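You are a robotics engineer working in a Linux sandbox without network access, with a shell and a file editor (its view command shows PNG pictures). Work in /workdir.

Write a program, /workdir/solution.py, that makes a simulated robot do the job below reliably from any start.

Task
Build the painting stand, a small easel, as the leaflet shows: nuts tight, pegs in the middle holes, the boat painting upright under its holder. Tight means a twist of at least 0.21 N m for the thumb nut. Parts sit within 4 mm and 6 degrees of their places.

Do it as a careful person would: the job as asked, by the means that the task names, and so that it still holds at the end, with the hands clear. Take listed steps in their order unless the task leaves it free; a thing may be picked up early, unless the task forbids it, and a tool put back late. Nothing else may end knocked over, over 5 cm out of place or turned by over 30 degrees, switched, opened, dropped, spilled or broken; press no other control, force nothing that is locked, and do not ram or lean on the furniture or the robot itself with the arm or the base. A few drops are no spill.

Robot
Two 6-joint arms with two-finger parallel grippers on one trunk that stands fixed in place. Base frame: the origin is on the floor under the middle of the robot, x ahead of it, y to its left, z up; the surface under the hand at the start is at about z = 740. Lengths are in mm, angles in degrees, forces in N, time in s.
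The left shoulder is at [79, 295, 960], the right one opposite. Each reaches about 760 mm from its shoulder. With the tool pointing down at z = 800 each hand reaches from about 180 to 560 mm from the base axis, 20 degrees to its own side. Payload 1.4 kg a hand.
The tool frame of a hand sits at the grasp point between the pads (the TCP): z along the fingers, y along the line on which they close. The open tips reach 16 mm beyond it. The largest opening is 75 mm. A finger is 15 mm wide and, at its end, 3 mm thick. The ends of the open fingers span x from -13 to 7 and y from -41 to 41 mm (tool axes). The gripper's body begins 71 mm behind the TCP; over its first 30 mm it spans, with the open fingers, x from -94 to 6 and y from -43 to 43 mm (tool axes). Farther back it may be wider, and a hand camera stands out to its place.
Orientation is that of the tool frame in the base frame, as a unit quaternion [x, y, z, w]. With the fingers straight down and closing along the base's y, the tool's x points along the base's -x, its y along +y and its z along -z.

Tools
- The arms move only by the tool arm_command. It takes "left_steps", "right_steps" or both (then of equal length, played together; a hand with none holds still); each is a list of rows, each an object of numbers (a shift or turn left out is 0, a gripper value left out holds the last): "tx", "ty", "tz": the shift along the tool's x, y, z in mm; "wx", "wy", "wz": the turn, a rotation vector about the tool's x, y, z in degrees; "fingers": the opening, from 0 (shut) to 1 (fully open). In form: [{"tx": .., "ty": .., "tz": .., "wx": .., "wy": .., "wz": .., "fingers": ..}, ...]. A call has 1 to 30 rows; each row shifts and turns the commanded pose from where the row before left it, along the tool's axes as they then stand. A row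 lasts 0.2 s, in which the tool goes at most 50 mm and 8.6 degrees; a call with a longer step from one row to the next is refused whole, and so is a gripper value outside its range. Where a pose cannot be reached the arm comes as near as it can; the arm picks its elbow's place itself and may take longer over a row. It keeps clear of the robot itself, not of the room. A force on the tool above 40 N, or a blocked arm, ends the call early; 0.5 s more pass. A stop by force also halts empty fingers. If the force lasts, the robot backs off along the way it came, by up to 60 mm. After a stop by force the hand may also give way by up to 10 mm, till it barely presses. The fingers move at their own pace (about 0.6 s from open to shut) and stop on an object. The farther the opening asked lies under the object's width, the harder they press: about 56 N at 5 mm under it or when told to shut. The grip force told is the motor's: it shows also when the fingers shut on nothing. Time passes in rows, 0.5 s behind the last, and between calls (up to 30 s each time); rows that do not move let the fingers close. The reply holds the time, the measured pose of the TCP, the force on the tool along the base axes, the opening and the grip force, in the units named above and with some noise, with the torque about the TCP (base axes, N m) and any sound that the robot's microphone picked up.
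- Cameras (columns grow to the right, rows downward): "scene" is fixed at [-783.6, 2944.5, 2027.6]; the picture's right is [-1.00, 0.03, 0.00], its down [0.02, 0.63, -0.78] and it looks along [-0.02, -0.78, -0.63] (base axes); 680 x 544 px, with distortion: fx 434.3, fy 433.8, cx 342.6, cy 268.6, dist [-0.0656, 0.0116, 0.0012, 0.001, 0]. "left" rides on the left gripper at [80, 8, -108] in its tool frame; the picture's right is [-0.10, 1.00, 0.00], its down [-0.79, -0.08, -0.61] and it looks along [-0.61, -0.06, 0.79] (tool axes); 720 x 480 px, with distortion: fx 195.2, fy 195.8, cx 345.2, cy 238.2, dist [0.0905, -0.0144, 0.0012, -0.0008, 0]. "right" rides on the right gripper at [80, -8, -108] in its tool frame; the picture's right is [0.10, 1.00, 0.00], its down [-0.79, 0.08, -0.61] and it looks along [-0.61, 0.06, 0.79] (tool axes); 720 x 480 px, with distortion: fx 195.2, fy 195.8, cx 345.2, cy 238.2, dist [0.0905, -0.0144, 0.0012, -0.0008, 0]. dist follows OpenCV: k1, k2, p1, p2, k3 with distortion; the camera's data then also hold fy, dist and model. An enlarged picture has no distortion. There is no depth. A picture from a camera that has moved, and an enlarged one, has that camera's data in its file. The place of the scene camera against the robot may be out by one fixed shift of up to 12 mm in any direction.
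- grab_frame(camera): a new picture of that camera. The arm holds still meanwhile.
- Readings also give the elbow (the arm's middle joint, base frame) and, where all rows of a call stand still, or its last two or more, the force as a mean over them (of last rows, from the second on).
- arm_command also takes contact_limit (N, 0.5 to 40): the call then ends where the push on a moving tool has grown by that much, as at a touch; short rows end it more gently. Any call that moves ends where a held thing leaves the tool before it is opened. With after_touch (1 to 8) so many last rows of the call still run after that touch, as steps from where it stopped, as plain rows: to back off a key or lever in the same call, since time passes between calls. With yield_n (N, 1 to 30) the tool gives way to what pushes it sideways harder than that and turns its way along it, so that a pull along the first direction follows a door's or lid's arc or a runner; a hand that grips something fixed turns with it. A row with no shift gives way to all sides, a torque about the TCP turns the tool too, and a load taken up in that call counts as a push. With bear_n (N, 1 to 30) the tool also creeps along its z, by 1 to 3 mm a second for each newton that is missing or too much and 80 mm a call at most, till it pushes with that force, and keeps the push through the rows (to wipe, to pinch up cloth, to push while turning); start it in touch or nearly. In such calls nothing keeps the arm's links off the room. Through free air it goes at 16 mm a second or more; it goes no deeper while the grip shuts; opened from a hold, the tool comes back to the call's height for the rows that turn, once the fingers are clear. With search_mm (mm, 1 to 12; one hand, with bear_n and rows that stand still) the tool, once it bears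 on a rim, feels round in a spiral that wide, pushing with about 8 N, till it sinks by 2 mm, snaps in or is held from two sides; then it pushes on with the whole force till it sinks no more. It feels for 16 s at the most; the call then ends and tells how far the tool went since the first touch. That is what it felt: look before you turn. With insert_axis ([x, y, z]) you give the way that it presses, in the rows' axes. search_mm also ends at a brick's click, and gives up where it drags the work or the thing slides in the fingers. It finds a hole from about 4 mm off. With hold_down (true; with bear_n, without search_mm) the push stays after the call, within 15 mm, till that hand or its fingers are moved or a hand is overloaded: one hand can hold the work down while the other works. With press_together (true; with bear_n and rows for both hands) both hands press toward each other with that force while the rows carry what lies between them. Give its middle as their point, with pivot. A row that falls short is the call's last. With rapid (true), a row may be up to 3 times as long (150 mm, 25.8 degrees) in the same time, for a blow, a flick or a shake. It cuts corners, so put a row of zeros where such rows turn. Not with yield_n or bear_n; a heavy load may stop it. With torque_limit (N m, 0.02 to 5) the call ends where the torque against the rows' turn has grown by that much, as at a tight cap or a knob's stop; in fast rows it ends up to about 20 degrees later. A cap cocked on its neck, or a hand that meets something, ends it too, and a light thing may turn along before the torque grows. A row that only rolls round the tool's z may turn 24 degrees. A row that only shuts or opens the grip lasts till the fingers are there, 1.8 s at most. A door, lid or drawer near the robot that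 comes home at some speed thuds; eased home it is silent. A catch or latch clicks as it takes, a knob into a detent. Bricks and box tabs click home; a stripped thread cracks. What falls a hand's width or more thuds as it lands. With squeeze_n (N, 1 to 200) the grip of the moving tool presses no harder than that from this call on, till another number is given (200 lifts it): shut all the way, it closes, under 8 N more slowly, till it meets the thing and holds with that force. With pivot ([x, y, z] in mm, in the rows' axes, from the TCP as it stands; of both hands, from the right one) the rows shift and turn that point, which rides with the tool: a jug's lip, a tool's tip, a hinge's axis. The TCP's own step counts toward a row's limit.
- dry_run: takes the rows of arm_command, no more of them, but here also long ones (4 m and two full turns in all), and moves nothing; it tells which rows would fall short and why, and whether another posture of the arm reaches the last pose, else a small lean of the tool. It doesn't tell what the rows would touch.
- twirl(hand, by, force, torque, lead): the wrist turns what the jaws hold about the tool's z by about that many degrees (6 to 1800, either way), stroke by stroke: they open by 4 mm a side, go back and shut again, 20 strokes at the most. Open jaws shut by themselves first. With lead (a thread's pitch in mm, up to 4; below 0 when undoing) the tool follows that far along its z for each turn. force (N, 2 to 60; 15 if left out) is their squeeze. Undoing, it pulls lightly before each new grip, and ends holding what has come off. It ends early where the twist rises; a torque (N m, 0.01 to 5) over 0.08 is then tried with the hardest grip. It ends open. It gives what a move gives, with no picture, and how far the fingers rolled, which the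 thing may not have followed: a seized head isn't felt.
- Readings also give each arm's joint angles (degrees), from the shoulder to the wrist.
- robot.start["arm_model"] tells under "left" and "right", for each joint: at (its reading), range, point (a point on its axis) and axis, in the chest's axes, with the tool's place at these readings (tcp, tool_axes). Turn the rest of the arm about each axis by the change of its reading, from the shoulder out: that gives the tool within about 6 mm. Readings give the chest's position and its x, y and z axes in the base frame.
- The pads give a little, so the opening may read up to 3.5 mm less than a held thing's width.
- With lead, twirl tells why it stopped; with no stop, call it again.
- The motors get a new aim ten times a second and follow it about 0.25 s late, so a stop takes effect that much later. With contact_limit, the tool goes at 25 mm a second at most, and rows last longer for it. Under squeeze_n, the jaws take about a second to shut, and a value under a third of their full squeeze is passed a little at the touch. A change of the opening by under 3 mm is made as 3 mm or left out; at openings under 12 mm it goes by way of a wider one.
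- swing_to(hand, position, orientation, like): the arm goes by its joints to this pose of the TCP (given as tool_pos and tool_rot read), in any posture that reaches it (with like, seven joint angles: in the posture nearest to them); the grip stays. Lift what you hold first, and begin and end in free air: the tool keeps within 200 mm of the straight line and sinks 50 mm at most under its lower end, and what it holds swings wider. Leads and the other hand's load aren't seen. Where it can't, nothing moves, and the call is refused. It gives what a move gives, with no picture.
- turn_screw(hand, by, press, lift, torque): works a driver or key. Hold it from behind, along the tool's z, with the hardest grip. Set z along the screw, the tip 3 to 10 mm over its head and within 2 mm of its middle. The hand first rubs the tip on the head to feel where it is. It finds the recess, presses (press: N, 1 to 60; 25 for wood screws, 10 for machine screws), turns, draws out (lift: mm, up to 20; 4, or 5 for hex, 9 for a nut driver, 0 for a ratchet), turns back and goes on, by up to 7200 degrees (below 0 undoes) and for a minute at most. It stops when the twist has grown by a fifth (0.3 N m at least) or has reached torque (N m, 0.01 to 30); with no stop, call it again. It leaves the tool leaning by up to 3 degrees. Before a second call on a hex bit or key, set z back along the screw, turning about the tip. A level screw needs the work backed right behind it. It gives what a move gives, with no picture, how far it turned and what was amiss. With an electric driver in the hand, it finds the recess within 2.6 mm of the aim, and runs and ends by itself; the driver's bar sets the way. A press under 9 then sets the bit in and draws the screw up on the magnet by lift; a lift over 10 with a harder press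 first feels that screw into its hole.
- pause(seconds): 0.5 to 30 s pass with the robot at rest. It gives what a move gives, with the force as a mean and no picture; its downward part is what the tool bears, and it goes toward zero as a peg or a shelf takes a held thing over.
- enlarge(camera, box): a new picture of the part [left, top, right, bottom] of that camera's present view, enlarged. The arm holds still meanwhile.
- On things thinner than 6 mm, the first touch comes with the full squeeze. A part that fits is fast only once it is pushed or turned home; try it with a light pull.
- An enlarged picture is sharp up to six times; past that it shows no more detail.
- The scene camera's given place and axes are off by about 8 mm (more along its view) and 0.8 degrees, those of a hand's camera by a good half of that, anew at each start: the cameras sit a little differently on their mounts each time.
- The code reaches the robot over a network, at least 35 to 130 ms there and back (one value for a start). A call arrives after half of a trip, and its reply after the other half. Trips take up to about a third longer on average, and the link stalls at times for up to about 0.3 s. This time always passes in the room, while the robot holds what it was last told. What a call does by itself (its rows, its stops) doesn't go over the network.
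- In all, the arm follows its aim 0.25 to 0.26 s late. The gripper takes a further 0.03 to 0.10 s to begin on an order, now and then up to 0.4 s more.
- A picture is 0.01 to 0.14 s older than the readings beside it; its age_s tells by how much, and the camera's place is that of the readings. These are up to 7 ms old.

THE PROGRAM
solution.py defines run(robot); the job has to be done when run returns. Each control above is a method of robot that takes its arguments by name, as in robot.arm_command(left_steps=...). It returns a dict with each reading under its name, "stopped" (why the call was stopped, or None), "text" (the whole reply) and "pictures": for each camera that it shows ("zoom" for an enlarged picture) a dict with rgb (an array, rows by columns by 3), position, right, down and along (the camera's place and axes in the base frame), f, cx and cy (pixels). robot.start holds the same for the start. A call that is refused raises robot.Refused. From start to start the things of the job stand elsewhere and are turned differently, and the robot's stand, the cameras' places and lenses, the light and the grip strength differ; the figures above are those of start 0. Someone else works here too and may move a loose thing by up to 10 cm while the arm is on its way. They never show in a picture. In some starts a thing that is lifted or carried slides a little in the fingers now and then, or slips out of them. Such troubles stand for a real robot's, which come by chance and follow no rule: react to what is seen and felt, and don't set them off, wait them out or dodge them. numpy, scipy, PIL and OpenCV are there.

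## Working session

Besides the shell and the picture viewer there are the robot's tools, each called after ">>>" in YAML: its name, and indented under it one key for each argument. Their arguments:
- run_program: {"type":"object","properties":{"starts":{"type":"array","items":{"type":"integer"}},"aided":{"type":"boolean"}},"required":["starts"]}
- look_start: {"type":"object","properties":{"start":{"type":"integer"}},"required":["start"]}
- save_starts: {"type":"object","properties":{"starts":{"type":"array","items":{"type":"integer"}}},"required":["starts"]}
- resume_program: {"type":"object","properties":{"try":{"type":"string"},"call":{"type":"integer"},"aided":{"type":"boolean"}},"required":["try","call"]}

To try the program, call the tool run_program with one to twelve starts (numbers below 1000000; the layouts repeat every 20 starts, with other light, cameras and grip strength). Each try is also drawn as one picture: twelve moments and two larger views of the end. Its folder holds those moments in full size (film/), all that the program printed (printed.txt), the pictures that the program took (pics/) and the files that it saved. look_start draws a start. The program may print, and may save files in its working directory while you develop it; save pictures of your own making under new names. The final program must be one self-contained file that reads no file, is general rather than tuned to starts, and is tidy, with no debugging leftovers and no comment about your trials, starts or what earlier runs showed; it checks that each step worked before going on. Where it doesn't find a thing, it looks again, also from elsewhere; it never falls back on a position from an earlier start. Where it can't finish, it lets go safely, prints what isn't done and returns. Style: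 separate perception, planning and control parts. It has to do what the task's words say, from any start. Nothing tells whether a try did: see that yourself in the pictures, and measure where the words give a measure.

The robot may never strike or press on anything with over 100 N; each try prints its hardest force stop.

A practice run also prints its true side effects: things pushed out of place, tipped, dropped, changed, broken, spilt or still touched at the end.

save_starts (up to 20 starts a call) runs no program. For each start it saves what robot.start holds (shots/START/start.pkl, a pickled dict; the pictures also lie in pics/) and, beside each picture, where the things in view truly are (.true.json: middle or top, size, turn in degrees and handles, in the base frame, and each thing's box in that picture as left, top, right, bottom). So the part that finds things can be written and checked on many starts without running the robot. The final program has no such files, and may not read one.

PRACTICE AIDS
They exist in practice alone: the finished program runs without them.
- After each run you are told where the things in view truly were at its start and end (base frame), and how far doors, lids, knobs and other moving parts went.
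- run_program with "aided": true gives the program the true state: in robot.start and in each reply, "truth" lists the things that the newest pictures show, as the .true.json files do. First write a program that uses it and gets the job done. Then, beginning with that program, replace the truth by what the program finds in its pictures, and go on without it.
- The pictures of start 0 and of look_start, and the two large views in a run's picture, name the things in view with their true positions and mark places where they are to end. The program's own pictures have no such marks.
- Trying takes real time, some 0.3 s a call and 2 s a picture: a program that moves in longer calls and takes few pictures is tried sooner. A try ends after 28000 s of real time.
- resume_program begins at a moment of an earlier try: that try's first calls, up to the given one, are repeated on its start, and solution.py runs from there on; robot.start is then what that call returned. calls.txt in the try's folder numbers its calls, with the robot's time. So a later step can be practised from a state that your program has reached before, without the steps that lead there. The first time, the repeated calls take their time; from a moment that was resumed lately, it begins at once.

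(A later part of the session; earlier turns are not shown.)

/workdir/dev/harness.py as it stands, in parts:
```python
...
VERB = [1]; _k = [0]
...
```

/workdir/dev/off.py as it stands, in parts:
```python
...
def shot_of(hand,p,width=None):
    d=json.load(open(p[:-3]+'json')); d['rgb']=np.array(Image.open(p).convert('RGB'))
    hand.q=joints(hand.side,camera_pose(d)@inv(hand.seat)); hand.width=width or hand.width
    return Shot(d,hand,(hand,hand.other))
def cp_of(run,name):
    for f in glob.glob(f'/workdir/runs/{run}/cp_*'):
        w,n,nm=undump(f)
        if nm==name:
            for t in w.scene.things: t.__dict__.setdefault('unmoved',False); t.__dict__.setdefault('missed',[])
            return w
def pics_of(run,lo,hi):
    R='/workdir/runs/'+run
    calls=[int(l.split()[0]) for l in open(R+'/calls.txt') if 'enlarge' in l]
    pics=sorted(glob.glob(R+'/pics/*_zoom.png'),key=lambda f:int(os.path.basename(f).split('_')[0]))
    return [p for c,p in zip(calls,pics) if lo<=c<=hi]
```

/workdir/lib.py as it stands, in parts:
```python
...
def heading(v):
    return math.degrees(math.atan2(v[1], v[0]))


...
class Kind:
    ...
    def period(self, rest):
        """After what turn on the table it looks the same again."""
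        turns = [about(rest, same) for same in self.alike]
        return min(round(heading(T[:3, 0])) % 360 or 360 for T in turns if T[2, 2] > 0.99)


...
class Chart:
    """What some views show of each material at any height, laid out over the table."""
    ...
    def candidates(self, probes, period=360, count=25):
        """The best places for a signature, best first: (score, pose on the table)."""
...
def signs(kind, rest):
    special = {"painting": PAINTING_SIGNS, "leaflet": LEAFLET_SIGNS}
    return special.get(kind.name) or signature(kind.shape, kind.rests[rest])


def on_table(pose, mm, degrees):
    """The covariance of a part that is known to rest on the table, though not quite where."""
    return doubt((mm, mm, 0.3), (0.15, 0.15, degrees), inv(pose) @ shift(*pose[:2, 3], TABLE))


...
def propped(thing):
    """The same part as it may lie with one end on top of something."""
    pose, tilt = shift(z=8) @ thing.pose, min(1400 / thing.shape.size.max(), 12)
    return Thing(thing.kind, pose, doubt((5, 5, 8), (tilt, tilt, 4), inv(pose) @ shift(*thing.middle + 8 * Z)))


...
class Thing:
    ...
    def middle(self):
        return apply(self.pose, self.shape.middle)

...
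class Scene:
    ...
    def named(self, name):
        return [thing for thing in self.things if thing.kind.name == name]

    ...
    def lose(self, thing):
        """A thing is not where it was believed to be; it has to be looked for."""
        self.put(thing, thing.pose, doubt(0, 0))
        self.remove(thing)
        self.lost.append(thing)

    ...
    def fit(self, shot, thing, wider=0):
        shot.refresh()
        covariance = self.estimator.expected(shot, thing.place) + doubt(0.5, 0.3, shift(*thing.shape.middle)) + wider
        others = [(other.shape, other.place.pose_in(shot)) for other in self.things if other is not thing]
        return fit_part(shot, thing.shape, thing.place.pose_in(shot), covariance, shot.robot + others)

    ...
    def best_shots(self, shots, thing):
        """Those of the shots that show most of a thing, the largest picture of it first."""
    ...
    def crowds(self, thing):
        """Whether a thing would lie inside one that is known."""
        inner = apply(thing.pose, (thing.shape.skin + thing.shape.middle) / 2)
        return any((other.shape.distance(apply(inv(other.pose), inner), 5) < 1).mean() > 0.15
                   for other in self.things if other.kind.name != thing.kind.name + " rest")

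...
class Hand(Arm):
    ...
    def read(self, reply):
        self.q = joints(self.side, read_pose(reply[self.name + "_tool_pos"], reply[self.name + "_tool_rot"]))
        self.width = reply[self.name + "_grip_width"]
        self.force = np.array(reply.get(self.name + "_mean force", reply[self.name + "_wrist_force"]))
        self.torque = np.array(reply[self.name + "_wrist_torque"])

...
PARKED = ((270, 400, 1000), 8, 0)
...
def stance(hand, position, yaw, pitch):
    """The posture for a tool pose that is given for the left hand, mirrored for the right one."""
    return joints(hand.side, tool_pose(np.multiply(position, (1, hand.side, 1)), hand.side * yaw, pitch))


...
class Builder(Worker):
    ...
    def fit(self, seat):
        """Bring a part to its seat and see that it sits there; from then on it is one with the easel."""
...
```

```bash
cd /workdir; cat src/85_build.py src/90_job.py
```

```text
# =============================================================================
# Control: fitting the parts to the easel
# =============================================================================

SEATED = 2.5                                      # mm that a part may seem to be out and still be home
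SNUG, TIGHT = 0.17, 0.29                          # N m beyond the twist of a free nut


class Builder(Worker):
    def __init__(self, robot):
        super().__init__(robot)
        self.move = None                          # the one that last brought a part to the easel
        self.threaded = False                     # whether that is a nut that has caught its thread

    @property
    def easel(self):
        return self.scene.named("base")[0]

    def way(self, seat):
        return self.easel.pose[:3, :3] @ seat.way

    def tool_at(self, hand, pose):
        """The tool's pose that has the load at this pose on the easel."""
        return self.easel.pose @ pose @ inv(hand.load.place.pose)

    def offsets(self, thing, seat, home):
        """Where each of a part's tips is from home, in the easel's axes."""
        return apply(inv(self.easel.pose) @ thing.pose @ inv(home), seat.tips) - seat.tips

    def offset(self, thing, seat, home):
        return self.offsets(thing, seat, home).mean(0)

    def level(self, thing, seat, home):
        """Whether all tips of a part are down alike."""
        return np.ptp(self.offsets(thing, seat, home) @ seat.way) < 4.5

    def out(self, thing, seat, home):
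        """How far a part is still out of its seat."""
        return self.offset(thing, seat, home) @ seat.way

    def joint(self, thing, seat, out):
        """Points of a part and of the easel near where they meet when it is this far out.
        Both may have given way there since they were last seen."""
        spots = apply(self.easel.pose @ seat.out(out), seat.tips)
        near = []
        for body, mm, degrees in ((self.easel, 1.8, 0.4), (thing, 0.7, 0.2)):
            self.scene.loosen(body, doubt(mm, degrees, inv(body.pose) @ shift(*spots.mean(0))))
            points = apply(body.pose, body.shape.skin)
            points = points[apart(points, 0, spots, 0) < 70]
            near.append(points[::len(points) // 25 + 1])
        return np.vstack(near)

    def glance(self, hand, thing, seat, out):
        """See a part and the easel from where the hand is. Returns whether both showed."""
        return self.scene.sight(hand.picture_of(self.joint(thing, seat, out)), self.easel, thing)

    def watch(self, hand, thing, seat, out, views):
        """See a part and the easel from several sides. Returns how many of the views showed both."""
        points, ways, seen = self.joint(thing, seat, out), [self.way(seat)], 0
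        toward = self.easel.pose[:3, :3] @ (self.rng.normal(0, 0.15), -1, 0.9)
        while seen < views and len(ways) < views + 3:
            shot = self.view(hand, points, toward=toward, distance=max(200.0, np.ptp(seat.tips[:, 0])), unlike=ways)
            if shot is None:
                break
            ways.append(unit(shot.pose[:3, 3] - points.mean(0)))
            seen += self.scene.sight(shot, self.easel, thing)
        return seen

    def look_at(self, hand, thing, seat, out):
        """Find a part on the easel that the hand has let go; a loose one is best seen from the front."""
        sightings = self.easel.sightings
        seen = seat.loose and self.watch(hand.other, thing, seat, out, 2)
        if not (seen or self.glance(hand, thing, seat, out) or self.watch(hand.other, thing, seat, out, 1)):
            if self.easel.sightings == sightings:
                raise Trouble("the easel is not where it was")
            self.scene.lose(thing)
            raise Trouble(f"the {thing.kind.name} does not show on the easel")

    def set_up(self):
        """Stand the base where both hands can build on it, moving parts aside that are in the way."""
        for _ in range(6):
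            (site, *_), (merit, *_) = building_sites(self.scene, self.hands)
            if site_merit(self.scene, self.hands, self.easel.pose[None])[0] > merit - 3:
                return
            blocking = [thing for thing in self.scene.things if thing is not self.easel and beside(site, thing) < CLEAR]
            if not blocking:
                move = self.fetch([self.easel], Goal(site))
                return self.lay_down(move.hand, move.pose)
            if not self.clear_away(blocking[0], site):
                self.drag(blocking[0])
        raise Trouble("there is no room to build")

    def gather(self):
        """Bring nearer the small parts that the growing easel would put out of easy reach;
        the painting has to make way if it stands too close to one."""
        site, painting = self.easel.pose, self.scene.named("painting")[0]
        easel = [(seat.kind.shape, site @ seat.pose) for seat in SEATS.values()]
        for thing in self.scene.named("nut") + self.scene.named("holder"):
            if Router(self.scene, self.hands, thing, easel).ease() < 0.5 and not self.clear_away(thing, site):
                if np.linalg.norm((painting.middle - thing.middle)[:2]) < 160:
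                    self.inspect(painting)
                    self.clear_away(painting, site)
                    self.clear_away(thing, site)

    def line_up(self, hand, seat, home, stages):
        tool = self.tool_at(hand, home)
        hand.glide(tool, apply(inv(tool) @ self.easel.pose, seat.tips), self.way(seat), stages)

    def draw_back(self, hand, seat, home, out):
        """Pull the held part straight back till it is at least this far out."""
        mm = out - self.out(hand.load, seat, home)
        if mm > 4:
            hand.glide(hand.tool(), [PAD], self.way(seat), np.linspace(0, mm, int(mm / 15) + 5)[1:], tries=0)

    def take_aim(self, hand, seat, home, out):
        """Learn how the held part stands to the easel while it is about this far out."""
        seen = 0
        if seat.twist:
            for angle in (-seat.twist, 0):
                self.line_up(hand, seat, home @ turn(Z, angle), (out + 4,))
                seen += self.glance(hand, hand.load, seat, out)
        else:
            self.glance(hand, hand.load, seat, out)
        if not (seen or self.watch(hand.other, hand.load, seat, out, 2)):
            raise Trouble(f"the {seat.kind.name} and its place cannot be seen together")

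    def loosens(self, hand, seat, home):
        """Wiggle a part that is stuck; wider and wider if it is well inside. Returns whether it went on."""
        out = self.out(hand.load, seat, home)
        radii = (3, 5, 7) if out < seat.depths[0] - 6 else (2.5,)
        for radius in () if seat.loose or seat.twist or out < SEATED else radii:
            hand.wiggle(self.way(seat), radius)
            print('    wiggle',radius,self.offset(hand.load,seat,home)@BEAM[:3,:3],round(hand.force@self.way(seat),1)) if VERB[0] else 0
            if self.out(hand.load, seat, home) < out - 2.5:
                return True
        return False

    def slide_in(self, hand, seat, home, until):
        """Push the part in by short steps, setting it straight anew at each one, till it is only
        this far out or goes no farther under the seat's force."""
        step, force, lag = 3.5, 0, hand.lag
        for _ in range(70):
            out = self.out(hand.load, seat, home)
            if out < until + 0.7:
                break
            ahead = [out - depth for depth in (*seat.depths, 0) if depth < out + 5]
            step = min(step, max(min(ahead, default=0) - 2, 3), max(out - until, 2))
            tip = apply(self.easel.pose @ seat.out(out), seat.tips.mean(0))
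            hand.press(self.tool_at(hand, seat.out(out - step) @ home), lag + hand.lean(-force * self.way(seat), tip))
            print('   ',self.offset(hand.load,seat,home)@BEAM[:3,:3],force,hand.force@self.easel.pose[:3,:3]@BEAM[:3,:3]) if VERB[0]>1 else 0
            if out - self.out(hand.load, seat, home) > 0.4 * step + 0.3:
                step, force, lag = min(1.6 * step, 14), max(force - 1, 0), lag if force else hand.lag
            elif force < seat.force:
                step, force = 2, min(force + 2, seat.force)
            elif not self.loosens(hand, seat, home):
                break

    def push(self, hand, seat, home, until):
        """Slide the part in, and look how far it truly is still out."""
        thing = hand.load
        self.slide_in(hand, seat, home, until)
        hand.relax()
        self.check_hold(hand)
        out = max(self.out(thing, seat, home), seat.depths[-1] / 3)
        self.scene.loosen(self.easel, on_table(self.easel.pose, 2, 1))
        if not self.glance(hand, thing, seat, out):
            self.watch(hand.other, thing, seat, out, 1)
        return self.out(thing, seat, home)

    def insert(self, hand, seat, home):
        """Bring the held part home, by way of each place where it meets the easel.
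        It is drawn back and aimed anew only as long as it has not gone in there."""
        out, astray = self.out(hand.load, seat, home), False
        for depth, until in zip(seat.depths, [depth + 10 for depth in seat.depths[1:]] + [seat.thread - 5]):
            for attempt in range(6):
                aim = home
                if out > depth - 5 or astray or seat.loose or seat.twist:
                    self.draw_back(hand, seat, home, depth + 10)
                    self.take_aim(hand, seat, home, depth + 5)
                    aside = self.rng.normal(0, 0.3 * attempt, 3)
                    aim = shift(*aside - seat.way * (aside @ seat.way)) @ home
                    self.line_up(hand, seat, aim, (depth + 9, depth + 6, depth + 3))
                else:
                    self.watch(hand.other, hand.load, seat, min(out, depth), 2)
                out = self.push(hand, seat, aim, until)
                astray = until < 10 and np.linalg.norm(self.offset(hand.load, seat, home) - max(out, -2) * seat.way) > seat.slack
                print('  pushed',round(out,1),'astray'*int(astray))
                if out > depth + 8:               # it touched sooner than it could have, so it has slid in the fingers
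                    hold = inv(hand.tool()) @ shift(*(depth - out) * self.way(seat)) @ hand.load.pose
                    self.scene.put(hand.load, hold, doubt(0, 0), hand)
                    self.scene.loosen(hand.load, in_fingers(hand.load, 5, 3))
                if not astray and out < max(until, seat.thread) + SEATED + 4 * (until > 10) + 2 * seat.loose:
                    break
            else:
                raise Trouble(f"the {seat.kind.name} will not go in")

    def settle(self, hand, seat, home):
        """Lift a loose part and set it down again till it is seen to lie level; the painting,
        which nothing guides sideways, also till it is in the middle."""
        for _ in range(3):
            self.watch(hand.other, hand.load, seat, 0, 2)
            print('  centre',(self.offsets(hand.load, seat, home)@BEAM[:3,:3]).ravel())
            if not self.level(hand.load, seat, home):
                self.insert(hand, seat, home)
            elif seat.kind.name == "painting" and abs(self.offset(hand.load, seat, home)[0]) > 1:
                self.line_up(hand, seat, home, (6, 4, 2))
                self.push(hand, seat, home, -5)
            else:
                break

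    def nudge(self, hand, seat, pose, mm):
        """Aim the held part this much farther out, and read the push on it at rest."""
        hand.line(self.tool_at(hand, seat.out(self.out(hand.load, seat, pose) + mm) @ pose), rest=2, roughly=True)
        return hand.force @ self.way(seat)

    def gap_under(self, hand, seat):
        """How far the held nut is above the rail as one picture shows it, if that end of the rail may have been lifted."""
        nut, rail = hand.load, SEATS["rail"].pose
        shot, stud = hand.picture_of(self.joint(nut, seat, seat.thread)), inv(rail) @ frame(X, seat.way, seat.tips[0])
        fit = fit_part(shot, RAIL, self.easel.pose @ rail, doubt((1.5, 1.5, 4), 1.5, stud), [*shot.robot, (nut.shape, nut.pose)])
        print('   gap',round(fit.found,2),(inv(fit.pose @ stud) @ nut.pose)[:3, 3],round(self.out(nut,seat,seat.pose),1),round(hand.force@self.way(seat)))
        return (inv(fit.pose @ stud) @ nut.pose)[2, 3] if fit.found > 0.2 else np.nan

    def holds_on(self, hand, seat, pose):
        """Lift the held nut a little. Returns whether its stud came along."""
        self.glance(hand, hand.load, seat, seat.thread)
        gap_before, pressed = self.gap_under(hand, seat), self.out(hand.load, seat, pose)
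        for _ in range(7):
            if self.nudge(hand, seat, pose, 2.5) < -18 or self.out(hand.load, seat, pose) > pressed + 4.5:
                break
        return self.gap_under(hand, seat) < gap_before + 2.3

    def catch_thread(self, hand, seat, home):
        """Turn the held nut while pressing it on its stud. Returns whether it then withstands a light pull."""
        for angle in range(0, seat.twist + 1, 15):
            pose = home @ turn(Z, -angle)
            push = self.nudge(hand, seat, pose, -0.3)
            for _ in range(3 if angle < seat.twist else 0):
                if push < seat.force:
                    push = self.nudge(hand, seat, pose, -1.8)
        hand.relax()
        if not self.holds_on(hand, seat, pose):
            self.line_up(hand, seat, pose, (seat.depths[0] + 6,))
            return False
        self.threaded = True
        hand.relax()
        self.slide_in(hand, seat, pose, seat.thread - 5)
        hand.relax()
        return True

    def start_nut(self, hand, seat, home):
        """Set the held nut on its stud, again and again till it has caught the thread."""
        for _ in range(5):
            if np.linalg.norm(self.offset(hand.load, seat, home) - seat.thread * seat.way) > 4:
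                self.insert(hand, seat, home)
            if self.catch_thread(hand, seat, home):
                return
        self.line_up(hand, seat, home, (seat.depths[0] + 6,))     # turned back, it is sure to be free
        raise Trouble("the nut does not catch its thread")

    def screw_down(self, hand, seat, nut, home):
        """Run a started nut down stroke by stroke, and tighten it."""
        self.look_at(hand, nut, seat, seat.thread)
        if np.linalg.norm(self.offset(nut, seat, home) - seat.thread / 2 * seat.way) > 8:
            self.threaded = False
            raise Trouble("the nut has not stayed on its stud")
        self.park(hand.other)
        tools = strokes(Space(hand, self.scene.bodies(but=(nut,))), self.easel.pose @ home @ shift(z=1))
        if len(tools) < 6:
            raise Trouble("the nut is out of reach")
        free, open_width = [], hand.opening
        for _ in range(int(440 / len(tools))):
            self.regrip(hand, tools, open_width, 25)
            stopped = hand.play(hand.solve(tools[1:]), torque_limit=SNUG)
            if stopped and self.tighten(hand, seat, tools, open_width, np.median(free or [0.1])):
                return
            free.append(self.twist(hand, seat))
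        raise Trouble("the nut does not get tight")

    def twist(self, hand, seat):
        """The torque in N m against a clockwise turn about a seat's axis."""
        lever = hand.tool()[:3, 3] - apply(self.easel.pose, seat.tips[0])
        return (hand.torque + np.cross(lever / 1000, hand.force)) @ self.way(seat)

    def regrip(self, hand, tools, open_width, squeeze):
        """Open, go back to the start of a stroke, and take hold of the nut again."""
        hand.grip(open_width)
        here = int(np.argmin([gap(hand.tool(), tool)[1] for tool in tools]))
        if max(gap(hand.tool(), tools[here])) > 8:
            hand.line(tools[here])
        hand.play(hand.solve(tools[here::-1]))
        hand.glide(tools[0], [PAD], Z, (0,), within=1.5, tries=1)
        hand.grip(0, squeeze_n=squeeze)
        if abs(hand.width - NUT.size[0]) > 4:
            raise Trouble("the nut is not between the fingers")

    def tighten(self, hand, seat, tools, open_width, free):
        """Turn on by small steps till the twist is well over what is asked, bearing down so that
        the easel does not turn along. Returns whether it got there."""
        self.regrip(hand, tools, open_width, 200)
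        lead, twists = hand.aim - hand.q + hand.lean(-7 * self.way(seat), apply(hand.tool(), PAD)), [0.0, 0.0]
        for tool in (blend(a, b, share / 3) for a, b in zip(tools[:7], tools[1:]) for share in (1, 2, 3)):
            hand.play([hand.solve(tool) + lead] * 3)
            twists.append(self.twist(hand, seat) - free)
            if np.mean(twists[-3:]) > TIGHT:
                break
        print('   twists',round(free,2),np.round(twists,2).tolist())
        hand.relax()
        return np.mean(twists[-3:]) > TIGHT - 0.03

    def sits(self, hand, seat, thing, home):
        """Look at a part that was let go. Returns whether it sits in its place."""
        self.scene.put(thing, self.easel.pose @ home, doubt(2.5, 2, shift(*thing.shape.middle)))
        self.look_at(hand, thing, seat, seat.depths[-1] / 2)
        print('result', thing.kind.name, self.offset(thing,seat,home)@BEAM[:3,:3], to_step(inv(self.easel.pose @ home) @ thing.pose)[3:])
        offset, out = self.offset(thing, seat, home), self.out(thing, seat, home)
        if seat.loose:
            centred = abs(offset[0]) < 3 and abs(offset[1]) < 5 and self.level(thing, seat, home)
        else:
            centred = np.linalg.norm(offset - out * seat.way) < seat.slack
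        return centred and -6 < out < 3 and gap(self.easel.pose @ home, thing.pose)[1] < 7

    def bring_home(self, move, seat):
        """Put the held part in and let it go. One that will not go in is drawn out again."""
        hand, home = move.hand, move.pose
        tools = [self.tool_at(hand, seat.out(out) @ home) for out in (*np.arange(0, seat.depths[0], 60), seat.depths[0] + 12)]
        hand.bound = hand.solve(np.array([*tools, backed(tools[0], 45)]))
        try:
            self.check_hold(hand)
            (self.start_nut if seat.twist else self.insert)(hand, seat, home)
            if seat.loose:
                self.settle(hand, seat, home)
            move.pick = move.tool = inv(move.thing.place.pose)
        except Slipped as slip:
            print("Trouble:", slip)
        except Trouble:
            if not self.threaded:
                self.draw_back(hand, seat, home, seat.depths[0] + 12)
                raise
        self.release(hand)
        if not self.threaded:
            hand.withdraw()

    def come_with_part(self, seat):
        """Come up to a seat with its part. One that was left on the easel is taken
        up again where it is, unless it needs no more pushing in."""
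        move = self.move
        if move and move.thing in self.scene.things and move.thing.aloft:
            self.park(move.hand.other)
            self.scene.put(move.thing, self.easel.pose @ move.pose, doubt(0, 0))
            self.go(move.hand, move.hand.solve(backed(move.thing.pose @ move.pick, 45)), spread(move.width))
            if self.sits(move.hand, seat, move.thing, move.pose):
                self.threaded = bool(seat.twist)
            elif not self.threaded:
                self.seize(move)
        else:
            move = self.fetch(self.scene.named(seat.kind.name), seat.goal(self.easel.pose))
            move.pose = inv(self.easel.pose) @ move.pose @ turn(Z, seat.twist)
            self.move, self.threaded = move, False
            self.go(move.hand, move.hand.solve(self.tool_at(move.hand, shift(*seat.entry) @ move.pose)))
        return move

    def fit(self, seat):
        """Bring a part to its seat and see that it sits there; from then on it is one with the easel."""
        move = self.come_with_part(seat)
        hand, thing, home = move.hand, move.thing, seat.sag @ (seat.pose if seat.loose else move.pose)
        if hand.load:
            self.bring_home(move, seat)
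        if self.threaded:
            try:
                self.screw_down(hand, seat, thing, home)
            finally:
                hand.grip(spread(move.width))
                hand.withdraw()
        hand.bound = ()
        if not self.sits(hand, seat, thing, home) or (seat.twist and not self.threaded):
            raise Trouble(f"the {seat.kind.name} does not sit in its place")
        self.scene.remove(thing)
        self.easel.shape = self.easel.shape.joined(thing.shape, home)

    def press_home(self, seat):
        """Push a peg fully in again with the shut fingertips; laying the ledge on may have drawn it out."""
        plan = poke(self.scene, self.hands, self.easel.pose @ seat.sag @ seat.pose)
        if plan is None:
            return print("A peg is out of the fingertips' reach.")
        hand, tool = plan[0], inv(self.easel.pose) @ plan[1]
        self.park(hand.other)
        self.go(hand, hand.solve(self.easel.pose @ seat.out(40) @ tool), 0)
        self.scene.loosen(self.easel, on_table(self.easel.pose, 3, 1.5))
        if not self.scene.sight(hand.picture_of(apply(self.easel.pose, seat.tips), 70), self.easel):
            self.inspect(self.easel)
            self.park(hand.other)
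            self.go(hand, hand.solve(self.easel.pose @ seat.out(40) @ tool))
        hand.glide(self.easel.pose @ tool, FINGER_ENDS, self.way(seat), (25, 18, 12), within=1.0, tries=3)
        hand.shove(self.easel.pose @ tool, self.way(seat), seat.force)
        print('  shoved', hand.name, ((hand.tool()[:3,3]-(self.easel.pose @ tool)[:3,3])@(self.easel.pose@BEAM)[:3,:3]), hand.tool()[:3,2])
        hand.line(self.easel.pose @ seat.out(40) @ tool)
        self.scene.loosen(self.easel, on_table(self.easel.pose, 3, 1.5))
        self.scene.sight(hand.picture_of(apply(self.easel.pose, seat.tips), 70), self.easel)

    def recover(self):
        """Empty the hands, make sure of where the easel stands, and find what is lost."""
        self.stand_back()
        for easel in self.scene.named("base"):
            self.inspect(easel)
        while self.scene.lost:
            thing = self.scene.lost[0]
            try:
                self.search(thing)
            except Trouble:
                if not (self.move and thing is self.move.thing):
                    raise
                self.scene.lost.remove(thing)     # not on the table, so it is looked for on the easel once more
                self.scene.add(thing)


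# =============================================================================
# The job
# =============================================================================

def persist(builder, step, remedy, attempts):
    """Do a step, with a remedy after each trouble. Returns whether it got done."""
    for attempt in range(attempts):
        try:
            if attempt or builder.scene.lost:
                remedy()
            step()
            return True
        except (Trouble, builder.robot.Refused) as trouble:
            print("Trouble:", trouble)
    return False


def run(robot):
    builder = Builder(robot)
    steps = [("finding the parts", builder.survey), ("base", builder.set_up), ("laying the parts ready", builder.gather),
             *((name, functools.partial(builder.fit, seat)) for name, seat in SEATS.items())]
    steps[-2:-2] = [(f"{side} peg pressed home", functools.partial(builder.press_home, SEATS[f"{side} peg"])) for side in SIDES]
    while steps and persist(builder, steps[0][1], builder.recover, 10):
        steps.pop(0)
    if not persist(builder, builder.stand_back, lambda: None, 3):
        print("The hands could not be brought clear.")
    print("Not done: " + ", ".join(name for name, _ in steps) if steps else "The stand is built.")
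```

```bash
cd /workdir; cat src/80_skills.py src/64_steps.py src/66_spots.py; cat dev/harness.py
```

```text
# =============================================================================
# Control: looking, taking and laying down
# =============================================================================

FINGER_BOX, WIDE_BOX = (200, 170, 490, 330), (130, 0, 570, 290)
PARKED = ((270, 400, 1000), 8, 0)
SURVEY = [PARKED, ((420, 380, 1050), 0, 27), ((400, 130, 1050), -12, 25), ((290, 110, 1015), -22, 14), ((260, 170, 1000), -8, -2)]
PATCHES = [np.array((x, y)) for x in (270, 460, 640) for y in range(-480, 481, 240)]


def stance(hand, position, yaw, pitch):
    """The posture for a tool pose that is given for the left hand, mirrored for the right one."""
    return joints(hand.side, tool_pose(np.multiply(position, (1, hand.side, 1)), hand.side * yaw, pitch))


class Worker:
    """Both hands, with what they know of the table."""

    def __init__(self, robot):
        self.robot = robot
        at_rest = robot.pause(seconds=1.0)
        self.hands = [Hand(robot, name, at_rest) for name in SIDE]
        self.hands[0].other, self.hands[1].other = self.hands[::-1]
        self.scene = Scene(self.hands)
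        self.rng = np.random.default_rng(0)

    def space(self, hand):
        return Space(hand, self.scene.obstacles(but=(hand.load,)), load_points(hand))

    def go(self, hand, q, opening=None):
        """Bring a hand to a posture round all that is known; the other one makes way if it has to."""
        q, narrow = reachable(q), min(hand.width, WIDEST if opening is None else opening)
        if Space(hand, []).room(q, narrow)[0] < MARGIN and hand.other.load is None:
            self.park(hand.other)
        path = self.space(hand).path(hand.q, q, narrow, self.rng)
        if path is None:
            raise Trouble(f"the {hand.name} hand has no free way")
        if hand.travel(path, opening if opening == narrow else None):
            raise Trouble(f"the {hand.name} hand met something on its way")
        if opening is not None and opening > narrow:
            hand.grip(opening)

    def park(self, hand):
        q = stance(hand, *PARKED)
        if np.abs(q - hand.q).max() > 3:
            path = self.space(hand).path(hand.q, q, hand.width, self.rng)
            if path is None or hand.travel(path):
                raise Trouble(f"the {hand.name} hand cannot get clear")

    def survey(self):
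        """Look the table over from well above it; find the kit and learn the arms' errors."""
        for hand in self.hands:
            self.scene.see_fingers(hand.picture(FINGER_BOX))
        for hand in sorted(self.hands, key=lambda hand: -abs(hand.tool()[1, 3])):
            hand.travel([stance(hand, *PARKED)])
        shots = []
        for aside in ((0, 0, 0), (-30, 50, 0), (10, -50, 0)):
            for hand in self.hands:
                for position, yaw, pitch in SURVEY:
                    hand.travel([stance(hand, np.add(position, aside), yaw, pitch)])
                    shots.append(hand.picture(WIDE_BOX))
                hand.travel([stance(hand, *PARKED)])
            if self.scene.find_base(shots):
                return self.scene.find_rest(shots)
        raise Trouble("the base is not to be seen")

    def view(self, hand, points, **wishes):
        """Go where the hand's camera sees these points, and take a picture."""
        blinds = [*self.scene.bodies(), (TRUNK, hand.stand())] + [(shape, hand.other.tool()) for shape in gripper(round(hand.other.width))]
        space = self.space(hand)
        for q in space.viewpoints(points, blinds=blinds, **wishes)[:4]:
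            path = space.path(hand.q, q, hand.width, self.rng)
            if path is not None:
                if hand.travel(path):
                    raise Trouble(f"the {hand.name} hand met something on its way")
                return hand.picture_of(points, 35)
        return None

    def search(self, thing):
        """Look for a lost thing from new viewpoints: where it was last, and then all over the table."""
        last, shots = thing.middle[:2], []
        for spot in [last, last, *sorted(PATCHES, key=lambda spot: np.linalg.norm(spot - last))]:
            hand, middle = self.hands[int(spot[1] < 0)], np.r_[spot, TABLE + 5]
            self.park(hand.other)
            shot = self.view(hand, middle + ring(70 + thing.shape.size.max() / 3, 8), distance=290 + 0.7 * thing.height,
                             unlike=[unit(shot.pose[:3, 3] - middle) for shot in shots[-1:]])
            if shot:
                shot.blinds = [(tall.shape, tall.pose) for tall in self.scene.things if tall.height]
                shots.append(shot)
                if len(shots) > 1 and self.scene.find_lost(thing, shots):
                    return
        raise Trouble(f"the {thing.kind.name} is not to be found")

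    def inspect(self, thing):
        """Look at a tall thing from the front, and search for it if it does not show."""
        hand = self.hands[int(thing.middle[1] < 0)]
        self.park(hand.other)
        self.scene.loosen(thing, on_table(thing.pose, 4, 2))
        shot = self.view(hand, thing.corners[::len(thing.corners) // 30 + 1], toward=thing.pose[:3, :3] @ (0, -0.7, 1),
                         distance=130 + thing.shape.size.max())
        if shot and not self.scene.sight(shot, thing):
            self.scene.lose(thing)
            self.search(thing)

    def confirm(self, hand, thing):
        """Make sure that a thing lies on the table where it is believed to, unless the robot itself
        hides it. One that has just been found unmoved may show but faintly, as in the hand's shadow."""
        shot, trusted, thing.unmoved = hand.picture_of(thing.corners), thing.unmoved, False
        if len(Outline(shot, thing.shape, thing.pose, shot.robot).pixels) < 30:
            return
        self.scene.loosen(thing, doubt((2.5, 2.5, 1), (0.3, 0.3, 2), inv(thing.pose) @ shift(*thing.middle)))
        shows = self.scene.sight(shot, thing, least=0.25 if trusted else 0.4)
        if not (trusted or shows and self.scene.lies_there(shot, thing)):
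            self.scene.lose(thing)
            raise Trouble(f"the {thing.kind.name} is not where it was")

    def seize(self, move):
        """Go in from just before a thing, and shut the fingers on it."""
        hand, thing = move.hand, move.thing
        tool = thing.pose @ move.pick
        hand.pinch(tool, 200)
        if not -5 < hand.width - move.width < 3:
            thing.missed.append((move.width, tool[:3, 2]))
            hand.grip(move.opening)
            hand.withdraw()
            raise Trouble(f"the grip on the {thing.kind.name} is amiss")
        slid = (inv(tool) @ hand.tool())[:3, 3] * (1, 0, 1)
        hold = inv(move.tool @ shift(*slid))
        self.scene.put(thing, hold, doubt((1.2, 0.4, 1.2), (1, 2, 1), inv(hold) @ shift(*PAD)), hand)
        hand.load, hand.span, hand.slipped = thing, hand.width, False

    def come_up(self, move):
        """Bring the open fingers before a thing, and see that it is there."""
        self.park(move.hand.other)
        self.go(move.hand, move.hand.solve(backed(move.thing.pose @ move.pick, 45)), move.opening)
        self.confirm(move.hand, move.thing)

    def take(self, move):
        hand = move.hand
        self.come_up(move)
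        self.seize(move)
        hand.line(raised(hand.tool(), 45), roughly=True)
        self.check_hold(hand)

    def check_hold(self, hand):
        """Make sure that the load is still held, and see how it sits in the fingers."""
        thing = hand.load
        if not hand.holds:
            raise Slipped(f"the {thing.kind.name} has slipped out of the fingers")
        self.scene.loosen(thing, in_fingers(thing, 2.5, 3))
        return self.scene.sight(hand.picture_of(thing.corners), thing)

    def release(self, hand, wider=11):
        """Open the fingers; the load stays where it is believed to be."""
        thing = hand.load
        self.scene.put(thing, thing.pose, doubt(2.5, 2.5, shift(*thing.shape.middle)))
        hand.load = None
        hand.grip(min(hand.span + wider, WIDEST))

    def lay_down(self, hand, pose, above=0):
        """Set the load down at a pose on the table, or let it go so far above that."""
        thing = hand.load
        self.go(hand, hand.solve(raised(pose, 40) @ inv(thing.place.pose)))
        self.check_hold(hand)
        tool = raised(pose, above) @ inv(thing.place.pose)
        hand.glide(tool, [PAD], Z, (15, 6), tries=0)
        hand.line(raised(tool, -2), 4)
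        hand.relax()
        self.release(hand, 16)
        hand.withdraw()
        self.scene.put(thing, pose, on_table(pose, 3, 3))
        self.confirm(hand, thing)

    def put_away(self, hand):
        """Lay the load down on any free spot, whichever way up the grasp allows, as low as the fingers can go."""
        thing = hand.load
        space = Space(hand, self.scene.bodies(but=(thing,)), other=False)
        for above, rest in itertools.product((0, 5, 10, 18), thing.kind.rests[thing.kind.raised:]):
            poses = [pose @ same for pose, _ in stops_for(self.scene, thing, rest) for same in thing.kind.alike]
            (merit,), (best,) = Goal(shift(z=above) @ np.reshape(poses, (-1, 4, 4))).merit(space, inv(thing.place.pose)[None], [hand.span])
            if np.isfinite(merit):
                return self.lay_down(hand, poses[best], above)
        raise Trouble(f"there is no spot for the {thing.kind.name}")

    def clear_away(self, thing, site):
        """Lay a thing down on a handy spot off the building site. Returns whether there is a grasp for that."""
        move = move_aside(self.scene, self.hands, thing, site)
        if np.isfinite(move.merit):
            self.take(move)
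            self.lay_down(move.hand, move.pose)
        return np.isfinite(move.merit)

    def drag(self, thing):
        """Draw a thing along the table to where it is easier to take, and find it again."""
        plan = drags(self.scene, self.hands, thing)
        if plan is None:
            raise Trouble(f"no grasp brings the {thing.kind.name} to its place")
        move, way = plan
        hand = move.hand
        self.come_up(move)
        hand.pinch(thing.pose @ move.pick, 12)
        hand.glide(shift(*way) @ thing.pose @ move.pick, [PAD], -unit(way), (45, 30, 15, 0), tries=0)
        hand.grip(move.opening)
        hand.withdraw()
        self.scene.put(thing, shift(*way) @ thing.pose, doubt(0, 0))
        self.scene.lose(thing)
        self.search(thing)

    def fetch(self, things, goal):
        """Take one of these things so that it can be brought to the goal. If need be,
        it is first drawn nearer or laid down once more. Returns the move that is under way."""
        for _ in range(6):
            if things[0].kind.name == "painting":
                self.inspect(things[0])
            move = next_move(self.scene, self.hands, things, goal)
            if np.isfinite(move.merit):
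                self.take(move)
                if move.last:
                    return move
                self.lay_down(move.hand, move.pose)
                things = [move.thing]
            else:
                self.drag(min(things, key=lambda thing: thing.middle[0]))
        raise Trouble(f"no grasp brings the {things[0].kind.name} to its place")

    def stand_back(self):
        """Empty the hands and bring them clear."""
        for hand in self.hands:
            hand.relax()
            hand.bound = ()
            if hand.holds:
                self.put_away(hand)
            elif hand.load:
                self.scene.lose(hand.load)
                hand.load = None
            self.park(hand)


# =============================================================================
# Planning: where each part belongs, in the easel's own axes
# =============================================================================

class Seat:
    """A part's place on the easel. It goes in against the way, pushed with up to force. The points in
    tips lead; they meet the easel when the part is still as far out as depths tells. A loose part is only
    laid on, coming from the front. A part that is screwed on gets its first twist as it comes, and stays
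    out by what the thread has yet to draw. Once let go, a part may sag."""

    def __init__(self, kind, pose, way, tips, depths, force, loose=False, leans=(0,), twist=0, thread=0.0, sag=np.eye(4)):
        self.kind, self.pose, self.way = KINDS[kind], BEAM @ pose, BEAM[:3, :3] @ way
        self.tips, self.depths, self.force = apply(self.pose, np.reshape(tips, (-1, 3))), depths, force
        self.loose, self.leans, self.twist, self.thread, self.sag = loose, leans, twist, thread, sag
        self.slack = 6.5 if loose or twist else 9.5   # mm that it may seem to be aside when it is in
        self.entry = self.way * (depths[0] + 12) - 12 * loose * BEAM[:3, 1]

    def goal(self, easel):
        poses = [easel @ self.pose @ turn(X, lean) @ same for lean in self.leans for same in self.kind.alike]
        merits = np.repeat(-0.1 * np.abs(self.leans), len(self.kind.alike))
        return Goal(poses, easel[:3, :3] @ self.entry, merits, self.twist)

    def out(self, mm):
        return shift(*self.way * mm)


UPRIGHT_TOP = 190 - SOCKET_DEPTH
HOLE = 75 - SOCKET_DEPTH
ENDS = [(-SPAN, 0, 0), (SPAN, 0, 0)]
DROOP = about(BEAM @ shift(0, -9.5, HOLE), turn(X, 3))      # the pegs have play in their holes
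SIDES = {"left": -SPAN, "right": SPAN}
SEATS = {
    **{f"{side} upright": Seat("upright", shift(x, -0.5, -SOCKET_DEPTH), Z, (0, 0, 0), [SOCKET_DEPTH], 6) for side, x in SIDES.items()},
    "rail": Seat("rail", shift(0, -0.5, UPRIGHT_TOP), Z, ENDS, [21], 5),
    **{f"{side} nut": Seat("nut", shift(x, -0.5, UPRIGHT_TOP + 14), Z, (0, 0, 0), [7], 4, twist=60, thread=5.7) for side, x in SIDES.items()},
    "mast": Seat("mast", shift(0, -0.5, -SOCKET_DEPTH), Z, (0, 0, 0), [UPRIGHT_TOP + 14 + SOCKET_DEPTH, SOCKET_DEPTH], 6),
    **{f"{side} peg": Seat("peg", shift(x, -67.5, HOLE) @ LYING, -Y, 75 * Z, [17], 4, sag=DROOP) for side, x in SIDES.items()},
    "ledge": Seat("ledge", shift(0, -32.5, HOLE - 1.9), Z, ENDS, [12], 3, loose=True, leans=(0, 4, 8), sag=DROOP),
    "painting": Seat("painting", shift(0, -20.5, HOLE + 18.1), Z, [(-65, 0, 0), (65, 0, 0)], [9], 3, loose=True),
    "holder": Seat("holder", shift(0, -11.5, HOLE + 191.1), Z, (0, 11, 7), [37], 4)}


# =============================================================================
# Planning: free spots on the table
# =============================================================================

STAYING = ("leaflet", "painting", "painting rest", "peg", "peg rest")     # not to be moved out of the way
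CLEAR = 12.0                                      # mm that the base needs all round


def elbow_room(scene, thing, poses, reach=120.0, taken=()):
    """How far a thing at each of these poses stays from the others, from the (shape, pose)
    places that are taken, and inside the table's rim."""
    points = apply(poses, thing.shape.points)
    room = np.minimum(scene.inland(points) + 20, reach)
    flat = np.concatenate([points, points * (1, 1, 0) + (0, 0, TABLE + 10)], 1)
    for shape, pose in [*scene.bodies(but=(thing,)), *taken]:
        room = np.minimum(room, shape.distance(apply(inv(pose), flat), reach).min(1))
    return room


def stops_for(scene, thing, rest=None, taken=(), spacing=110):
    """(pose, merit) for laying a thing down on its way: the best spots that are this far apart, in all turns."""
    x, y = (a.ravel() for a in np.meshgrid(np.arange(250, 541, 36), np.arange(-460, 461, 40)))
    rest, stops = thing.kind.rests[thing.kind.raised] if rest is None else rest, []
    for yaw in range(0, thing.kind.period(rest), 30):
        poses = shift(x, y, TABLE) @ turn(Z, yaw) @ rest
        room = elbow_room(scene, thing, poses, 70, taken)
        merit = np.where(room > 22, room / 25 - np.abs(x - 400) / 150 - np.abs(np.abs(y) - 230) / 300, -np.inf)
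        for _ in range(900 // spacing):
            k = merit.argmax()
            if np.isfinite(merit[k]):
                stops.append((poses[k], merit[k]))
                merit[np.hypot(x - x[k], y - y[k]) < spacing] = -np.inf
    return sorted(stops, key=lambda stop: -stop[1])


def beside(sites, thing):
    """How far a thing lies from the ground that the base covers at each of these sites."""
    points = apply(inv(sites), apply(thing.pose, thing.shape.points))[..., :2]
    return np.linalg.norm(np.maximum(np.abs(points) - BASE.size[:2] / 2, 0), axis=-1).min(-1)


def ease(scene, hands, sites, seat, tilt):
    """The leeway of the joints at a seat, for its part picked with the tool tilted so far at most.
    A hand on the far side from the part counts for less."""
    tools = grasps(seat.kind)[0]
    tools = shift(*seat.entry) @ seat.pose @ tools[tools[:, 2, 2] < -math.cos(math.radians(tilt))]
    y = sum(thing.middle[1] for thing in scene.named(seat.kind.name))
    return np.max([np.minimum(leeway(hand.solve(sites[:, None] @ tools)).max(1), 12) - 5 * (hand.side * y < -100) for hand in hands], axis=0)


def site_merit(scene, hands, sites):
    """How well the base would stand at each site: facing the robot, its top within reach, with room around it."""
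    merit = sum(ease(scene, hands, sites, SEATS[name], tilt) for name, tilt in (("rail", 31), ("holder", 41)))
    merit -= np.abs(wrap(np.degrees(np.arctan2(sites[:, 1, 0], sites[:, 0, 0])) + 90)) / 8
    merit -= np.abs(sites[:, 0, 3] - 355) / 25 + np.abs(sites[:, 1, 3]) / 60
    for thing in scene.things:
        room = beside(sites, thing)
        if thing.kind.name in STAYING:
            merit -= np.where(room < CLEAR, 100, np.maximum(70 - room, 0) / 15)
        elif thing.kind.name != "base":
            merit -= np.where(room < CLEAR, 3, np.maximum(40 - room, 0) / 20)
    return merit


def building_sites(scene, hands):
    """Sites for the base and their merits, the best first."""
    x, y, yaw = (a.ravel() for a in np.meshgrid(np.arange(325, 396, 14), np.arange(-180, 181, 15), np.arange(-104, -75, 7)))
    sites = shift(x, y, TABLE) @ turn(Z, yaw)
    merit = site_merit(scene, hands, sites)
    order = np.argsort(-merit)
    return sites[order], merit[order]


# ---------------------------------------------------------------- dev harness
import pickle, glob, time, os, io
np.set_printoptions(precision=1, suppress=True, linewidth=170)
_G = globals()
class Proxy:
    def __init__(s, robot):
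        s._r, s.n, s.start, s.Refused, s.t, s.truth, s.last = robot, 0, robot.start, robot.Refused, robot.start.get('time_s'), None, None
    def __getattr__(s, name):
        def call(**k):
            s.n += 1
            r = getattr(s._r, name)(**k); s.last = r
            s.t = r.get('time_s', s.t)
            if r.get('truth'): s.truth = r['truth']
            if r.get('stopped'): print(f'  [{s.n}] stopped:', str(r['stopped'])[:160])
            return r
        return call
def _ids():
    d = {id(v): ('g', k) for k, v in _G.items() if (isinstance(v, type) and v.__module__ == Proxy.__module__) or isinstance(v, Shape)}
    d.update({id(v): ('k', k) for k, v in KINDS.items()}); d.update({id(v): ('s', k) for k, v in SEATS.items()})
    return d
def dump(obj, f):
    ids = _ids()
    class P(pickle.Pickler):
        def persistent_id(s, o): return ('r', 0) if type(o) is Proxy else ids.get(id(o))
    with open(f, 'wb') as h: P(h).dump(obj)
def undump(f, robot=None):
    class U(pickle.Unpickler):
        def persistent_load(s, p): return robot if p[0] == 'r' else {'g': _G, 'k': KINDS, 's': SEATS}[p[0]][p[1]]
    with open(f, 'rb') as h: return U(h).load()
def cp(w, name):
    r = w.robot.pause(seconds=0.5)
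    dump((w, w.robot.n, name), f"cp_{r['time_s']:.1f}_{r['left_tool_pos'][0]:.1f}.pkl"); print(f'CP {name} call={w.robot.n} t={r["time_s"]:.0f}')
def resume(robot):
    R = Proxy(robot)
    if not R.start.get('time_s'): return R, None, None
    def key(f):
        t, x = map(float, os.path.basename(f)[3:-4].split('_'))
        return (round(abs(t - R.start['time_s']) / 1.5) + round(abs(x - R.start['left_tool_pos'][0]) / 3), -os.path.getmtime(f))
    f = min(glob.glob("/workdir/runs/*/cp_*.pkl"), key=key); print('resume', f[14:], key(f)[0])
    w, R.n, name = undump(f, R)
    for h in w.hands: h.read(R.start); h.slipped = False; h.bound = ()
    return R, w, name
def overlay(shot, items, f):
    im = np.ascontiguousarray(shot.rgb[..., ::-1]).copy()
    for (shape, pose, others), c in zip(items, ((0, 255, 0), (255, 0, 255), (255, 255, 0))):
        o = Outline(shot, shape, pose, others)
        for p, t in zip(o.pixels, o.along):
            cv2.line(im, tuple(((p - t * 1.2) * 16).astype(int)), tuple(((p + t * 1.2) * 16).astype(int)), c, 1, cv2.LINE_AA, 4)
    cv2.imwrite(f, im)
VERB = [1]; _k = [0]
_fit = Scene.fit; _sight = Scene.sight; _upd = Estimator.update; LOG = []
def _f(s, shot, thing, *a):
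    f = _fit(s, shot, thing, *a); _fs.append((thing, thing.place.pose_in(shot), f)); return f
_fs = []; _sur = [0]
def _u(e, shot, fits):
    _sur[0] = _upd(e, shot, fits); return _sur[0]
def _s(s, shot, *things, **k):
    _fs.clear(); _sur[0] = -1; shot.refresh(); cam = shot.pose; ok = _sight(s, shot, *things, **k)
    if VERB[0]:
        _k[0] += 1; o = f"  s{_k[0]} {shot.arm.name[0]}"; items = []
        for thing, before, f in _fs:
            d = to_step(inv(before @ shift(*thing.shape.middle)) @ f.pose @ shift(*thing.shape.middle))
            o += f" {thing.kind.name}{'*' if thing.place.carrier else ''} {f.found:.2f}/{f.count} {d}"
            items.append((thing.shape, shot.pose @ inv(cam) @ f.pose, shot.robot + [(o.shape, o.place.pose_in(shot)) for o in s.things if o is not thing]))
        print(o, f'x{_sur[0]:.0f}', '' if ok else 'NO'); overlay(shot, items, f's{_k[0]}.jpg')
    return ok
Scene.fit, Scene.sight, Estimator.update = _f, _s, _u
_agree = Chart.score
def _sc(s, *a):
    v = _agree(s, *a)
    if VERB[0] and v < 0.75: print(f'  colours {v:.2f}')
    return v
Chart.score = _sc
def quiet(fn):
    def f(*a, **k):
        v = VERB[0]; VERB[0] = 0
        try: return fn(*a, **k)
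        finally: VERB[0] = v
    return f
Worker.survey = quiet(Worker.survey)
_take = Worker.take
def _t(w, move):
    thing = move.thing; T = thing.pose @ move.pick
    print(f'[{w.robot.n}] take {thing.kind.name} {move.hand.name} m={move.merit:.1f} last={move.last} at {T[:3,3].round()} z={(T[:3,2]*10).round()} w={move.width} skew={gap(move.pick,move.tool)[1]:.0f}')
    _take(w, move)
    if VERB[0]: print('  width', move.hand.width)
Worker.take = _t
def _tell(cls, name):
    fn = getattr(cls, name)
    def f(w, *a, **k):
        print(f'[{w.robot.n}] {name}', *[x.kind.name + str(x.middle.round()) for x in a if isinstance(x, Thing)]); return fn(w, *a, **k)
    setattr(cls, name, f)
for _n in ('search', 'drag', 'put_away'): _tell(Worker, _n)
_play = Hand.play
def _p(h, *a, **k):
    r = _play(h, *a, **k)
    with open('lead.txt', 'a') as f: print(h.side, *h.q.round(2), *(h.aim - h.q).round(2), *h.force, *h.torque, int('left_mean force' in h.robot.last), file=f)
    return r
Hand.play = _p
import traceback
def tell(R, w, n):
    T = R.grab_frame(camera='scene').get('truth') or []
    ups = sorted([np.array(t['centre'], float) for t in T if t['name'].endswith('upright')], key=lambda c: -c[1])
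    if len(ups) < 2: return print('TRUE', n, '?')
    x = unit((ups[1] - ups[0]) * (1, 1, 0)); F = frame(x, Z, (ups[0] + ups[1]) / 2) @ turn(X, -8) @ shift(0, 0.5, -(105.5 - 40))
    print('TRUE', n, *[f"{t['name'].split()[-1][:3]} {apply(inv(F), np.array(t['centre'], float)).round().astype(int)} {t['tilt']}" for t in sorted(T, key=lambda t: t['name'])
                       if t['centre'][2] > 800 and t['name'].split()[-1] in ('peg', 'ledge', 'painting', 'holder') and (n == 'holder' or t['centre'][2] < 900)])
def job(robot, skip=(), loud=(), until=None, verb=1):
    R, w, name = resume(robot)
    w = w or Builder(R)
    steps = [("survey", w.survey), ("base", w.set_up), ("gather", w.gather), *((n, functools.partial(w.fit, s)) for n, s in SEATS.items())]
    steps[-2:-2] = [(f"{side} press", functools.partial(w.press_home, SEATS[f"{side} peg"])) for side in SIDES]
    if name: steps = steps[[n for n, _ in steps].index(name) + 1:]
    for n, step in steps:
        if n in skip: continue
        VERB[0] = 2 if n in loud else verb
        if not persist(w, step, w.recover, 7): print('NOT DONE', n); break
        if n == 'survey': print([(t.kind.name, *t.middle[:2].round().astype(int).tolist()) for t in w.scene.things], 'lost', [t.kind.name for t in w.scene.lost]) if verb else 0
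        cp(w, n)
        if R.start.get('truth') and n.split()[-1] in ('peg', 'ledge', 'press', 'painting', 'holder'): tell(R, w, n)
        if n == until: return
    else: print('BUILT')
    persist(w, w.stand_back, lambda: None, 3)
```

```bash
cd /workdir/dev; cat off.py; cat > q4.py <<'E'
exec(open('off.py').read())
w=cp_of('046_start72','right nut'); VERB[0]=0
mast=w.scene.named('mast')[0]; w.scene.lose(mast); sc=w.scene; kind=mast.kind
for h in w.hands: h.q=stance(h,*PARKED)
shots=[]
for p in pics_of('046_start72',1069,1086):
    s=shot_of(w.hands[0],p,30); s.blinds=[(t.shape,t.pose) for t in w.scene.things if t.height]; shots.append(s)
print(len(shots), len(kind.rests))
for sel in (shots[:2],shots[:3],shots[:5]):
    chart=Chart(sel)
    guesses = [(score, rest, pose @ kind.rests[rest]) for rest in range(len(kind.rests)) for score, pose in chart.candidates(signs(kind, rest), kind.period(kind.rests[rest]))]
    guesses.sort(key=lambda g:-g[0]); n=0
    for score,rest,pose in guesses:
        t=Thing(kind,pose,on_table(pose,3,4))
        near=np.linalg.norm(t.middle[:2]-(330,263))<25
        c=sc.crowds(t); b=sc.best_shots(sel,t)
        if not c and b: n+=1
        if near or (n<=6 and not c and b):
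            print(n,round(score,2),rest,t.middle.round(),round(heading(pose[:3,2])),'crowds' if c else '',len(b),[[round(sc.fit(s,x).found,2) for s in b[:2]] for x in (t,propped(t))],'NEAR' if near else '')
    print()
E
OMP_NUM_THREADS=1 python3 q4.py
```

```text
import sys; sys.path.insert(0,'/workdir')
exec(open('/workdir/lib.py').read()+open('/workdir/dev/harness.py').read())
def ld(f):
    import pickle
    class U(pickle.Unpickler):
        def persistent_load(s,p): return None if p[0]=='r' else {'g':globals(),'k':KINDS,'s':SEATS}[p[0]][p[1]]
        def find_class(s,m,n): return globals()[n] if m in('solution','__main__','program') else super().find_class(m,n)
    return U(open(glob.glob('/workdir/runs/'+f)[0],'rb')).load()
import json,re
from PIL import Image
def shot_of(hand,p,width=None):
    d=json.load(open(p[:-3]+'json')); d['rgb']=np.array(Image.open(p).convert('RGB'))
    hand.q=joints(hand.side,camera_pose(d)@inv(hand.seat)); hand.width=width or hand.width
    return Shot(d,hand,(hand,hand.other))
def cp_of(run,name):
    for f in glob.glob(f'/workdir/runs/{run}/cp_*'):
        w,n,nm=undump(f)
        if nm==name:
            for t in w.scene.things: t.__dict__.setdefault('unmoved',False); t.__dict__.setdefault('missed',[])
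            return w
def pics_of(run,lo,hi):
    R='/workdir/runs/'+run
    calls=[int(l.split()[0]) for l in open(R+'/calls.txt') if 'enlarge' in l]
    pics=sorted(glob.glob(R+'/pics/*_zoom.png'),key=lambda f:int(os.path.basename(f).split('_')[0]))
    return [p for c,p in zip(calls,pics) if lo<=c<=hi]
8 2
1 0.72 1 [429. 294. 755.] 142  2 [[0.06, 0.09], [0.07, 0.12]] 
2 0.69 1 [420. 411. 755.] -134  1 [[0.05], [0.05]] 
3 0.65 1 [465. 378. 755.] 106  2 [[0.04, 0.17], [0.06, 0.28]] 
4 0.65 1 [378. 384. 755.] -114  2 [[0.05, 0.12], [0.05, 0.14]] 
5 0.59 1 [339. 372. 755.] -98  2 [[0.07, 0.08], [0.07, 0.26]] 
6 0.57 1 [417. 255. 755.] 134  2 [[0.06, 0.06], [0.07, 0.11]] 
25 0.35 0 [333. 267. 746.] 94  2 [[0.57, 0.53], [0.71, 0.84]] NEAR

1 0.72 1 [429. 294. 755.] 142  2 [[0.06, 0.09], [0.07, 0.12]] 
2 0.7 1 [417. 411. 755.] -134  1 [[0.05], [0.06]] 
3 0.66 1 [375. 384. 755.] -114  2 [[0.06, 0.11], [0.04, 0.13]] 
4 0.65 1 [465. 378. 755.] 106  2 [[0.04, 0.17], [0.06, 0.28]] 
5 0.57 1 [417. 255. 755.] 134  3 [[0.06, 0.06], [0.07, 0.11]] 
6 0.56 1 [396. 414. 755.] 134  2 [[0.03, 0.07], [0.04, 0.06]] 
15 0.39 1 [330. 240. 755.] 94  3 [[0.34, 0.63], [0.4, 0.65]] NEAR
27 0.34 0 [330. 267. 746.] 90  3 [[0.58, 0.67], [0.72, 0.87]] NEAR

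1 0.76 1 [447. 186. 755.] 150  4 [[0.09, 0.05], [0.08, 0.05]] 
2 0.68 1 [438. 225. 755.] 150  4 [[0.04, 0.06], [0.08, 0.06]] 
3 0.62 1 [435. 267. 755.] 146  4 [[0.07, 0.07], [0.06, 0.05]] 
4 0.57 1 [393. 447. 755.] -122  2 [[0.05, 0.06], [0.07, 0.05]] 
5 0.56 1 [432. 303. 755.] 142  3 [[0.04, 0.08], [0.04, 0.08]] 
6 0.54 1 [348. 429. 755.] -102  2 [[0.07, 0.04], [0.08, 0.05]] 
28 0.35 0 [330. 273. 746.] 94  4 [[0.54, 0.52], [0.71, 0.89]] NEAR
```

```bash
cd /workdir/dev; cat >> q4.py <<'E'
ims=[]
for s in shots[:3]:
    m=s.materials
    ims.append(np.vstack([cv2.resize(s.rgb[...,::-1],(480,360)), cv2.resize((np.dstack([m['wood'],m['table'],m['open']])*255).astype(np.uint8),(480,360))]))
cv2.imwrite('/workdir/v/a.png',np.hstack(ims))
E
OMP_NUM_THREADS=1 python3 q4.py >/dev/null
```

```text
(no output)
```

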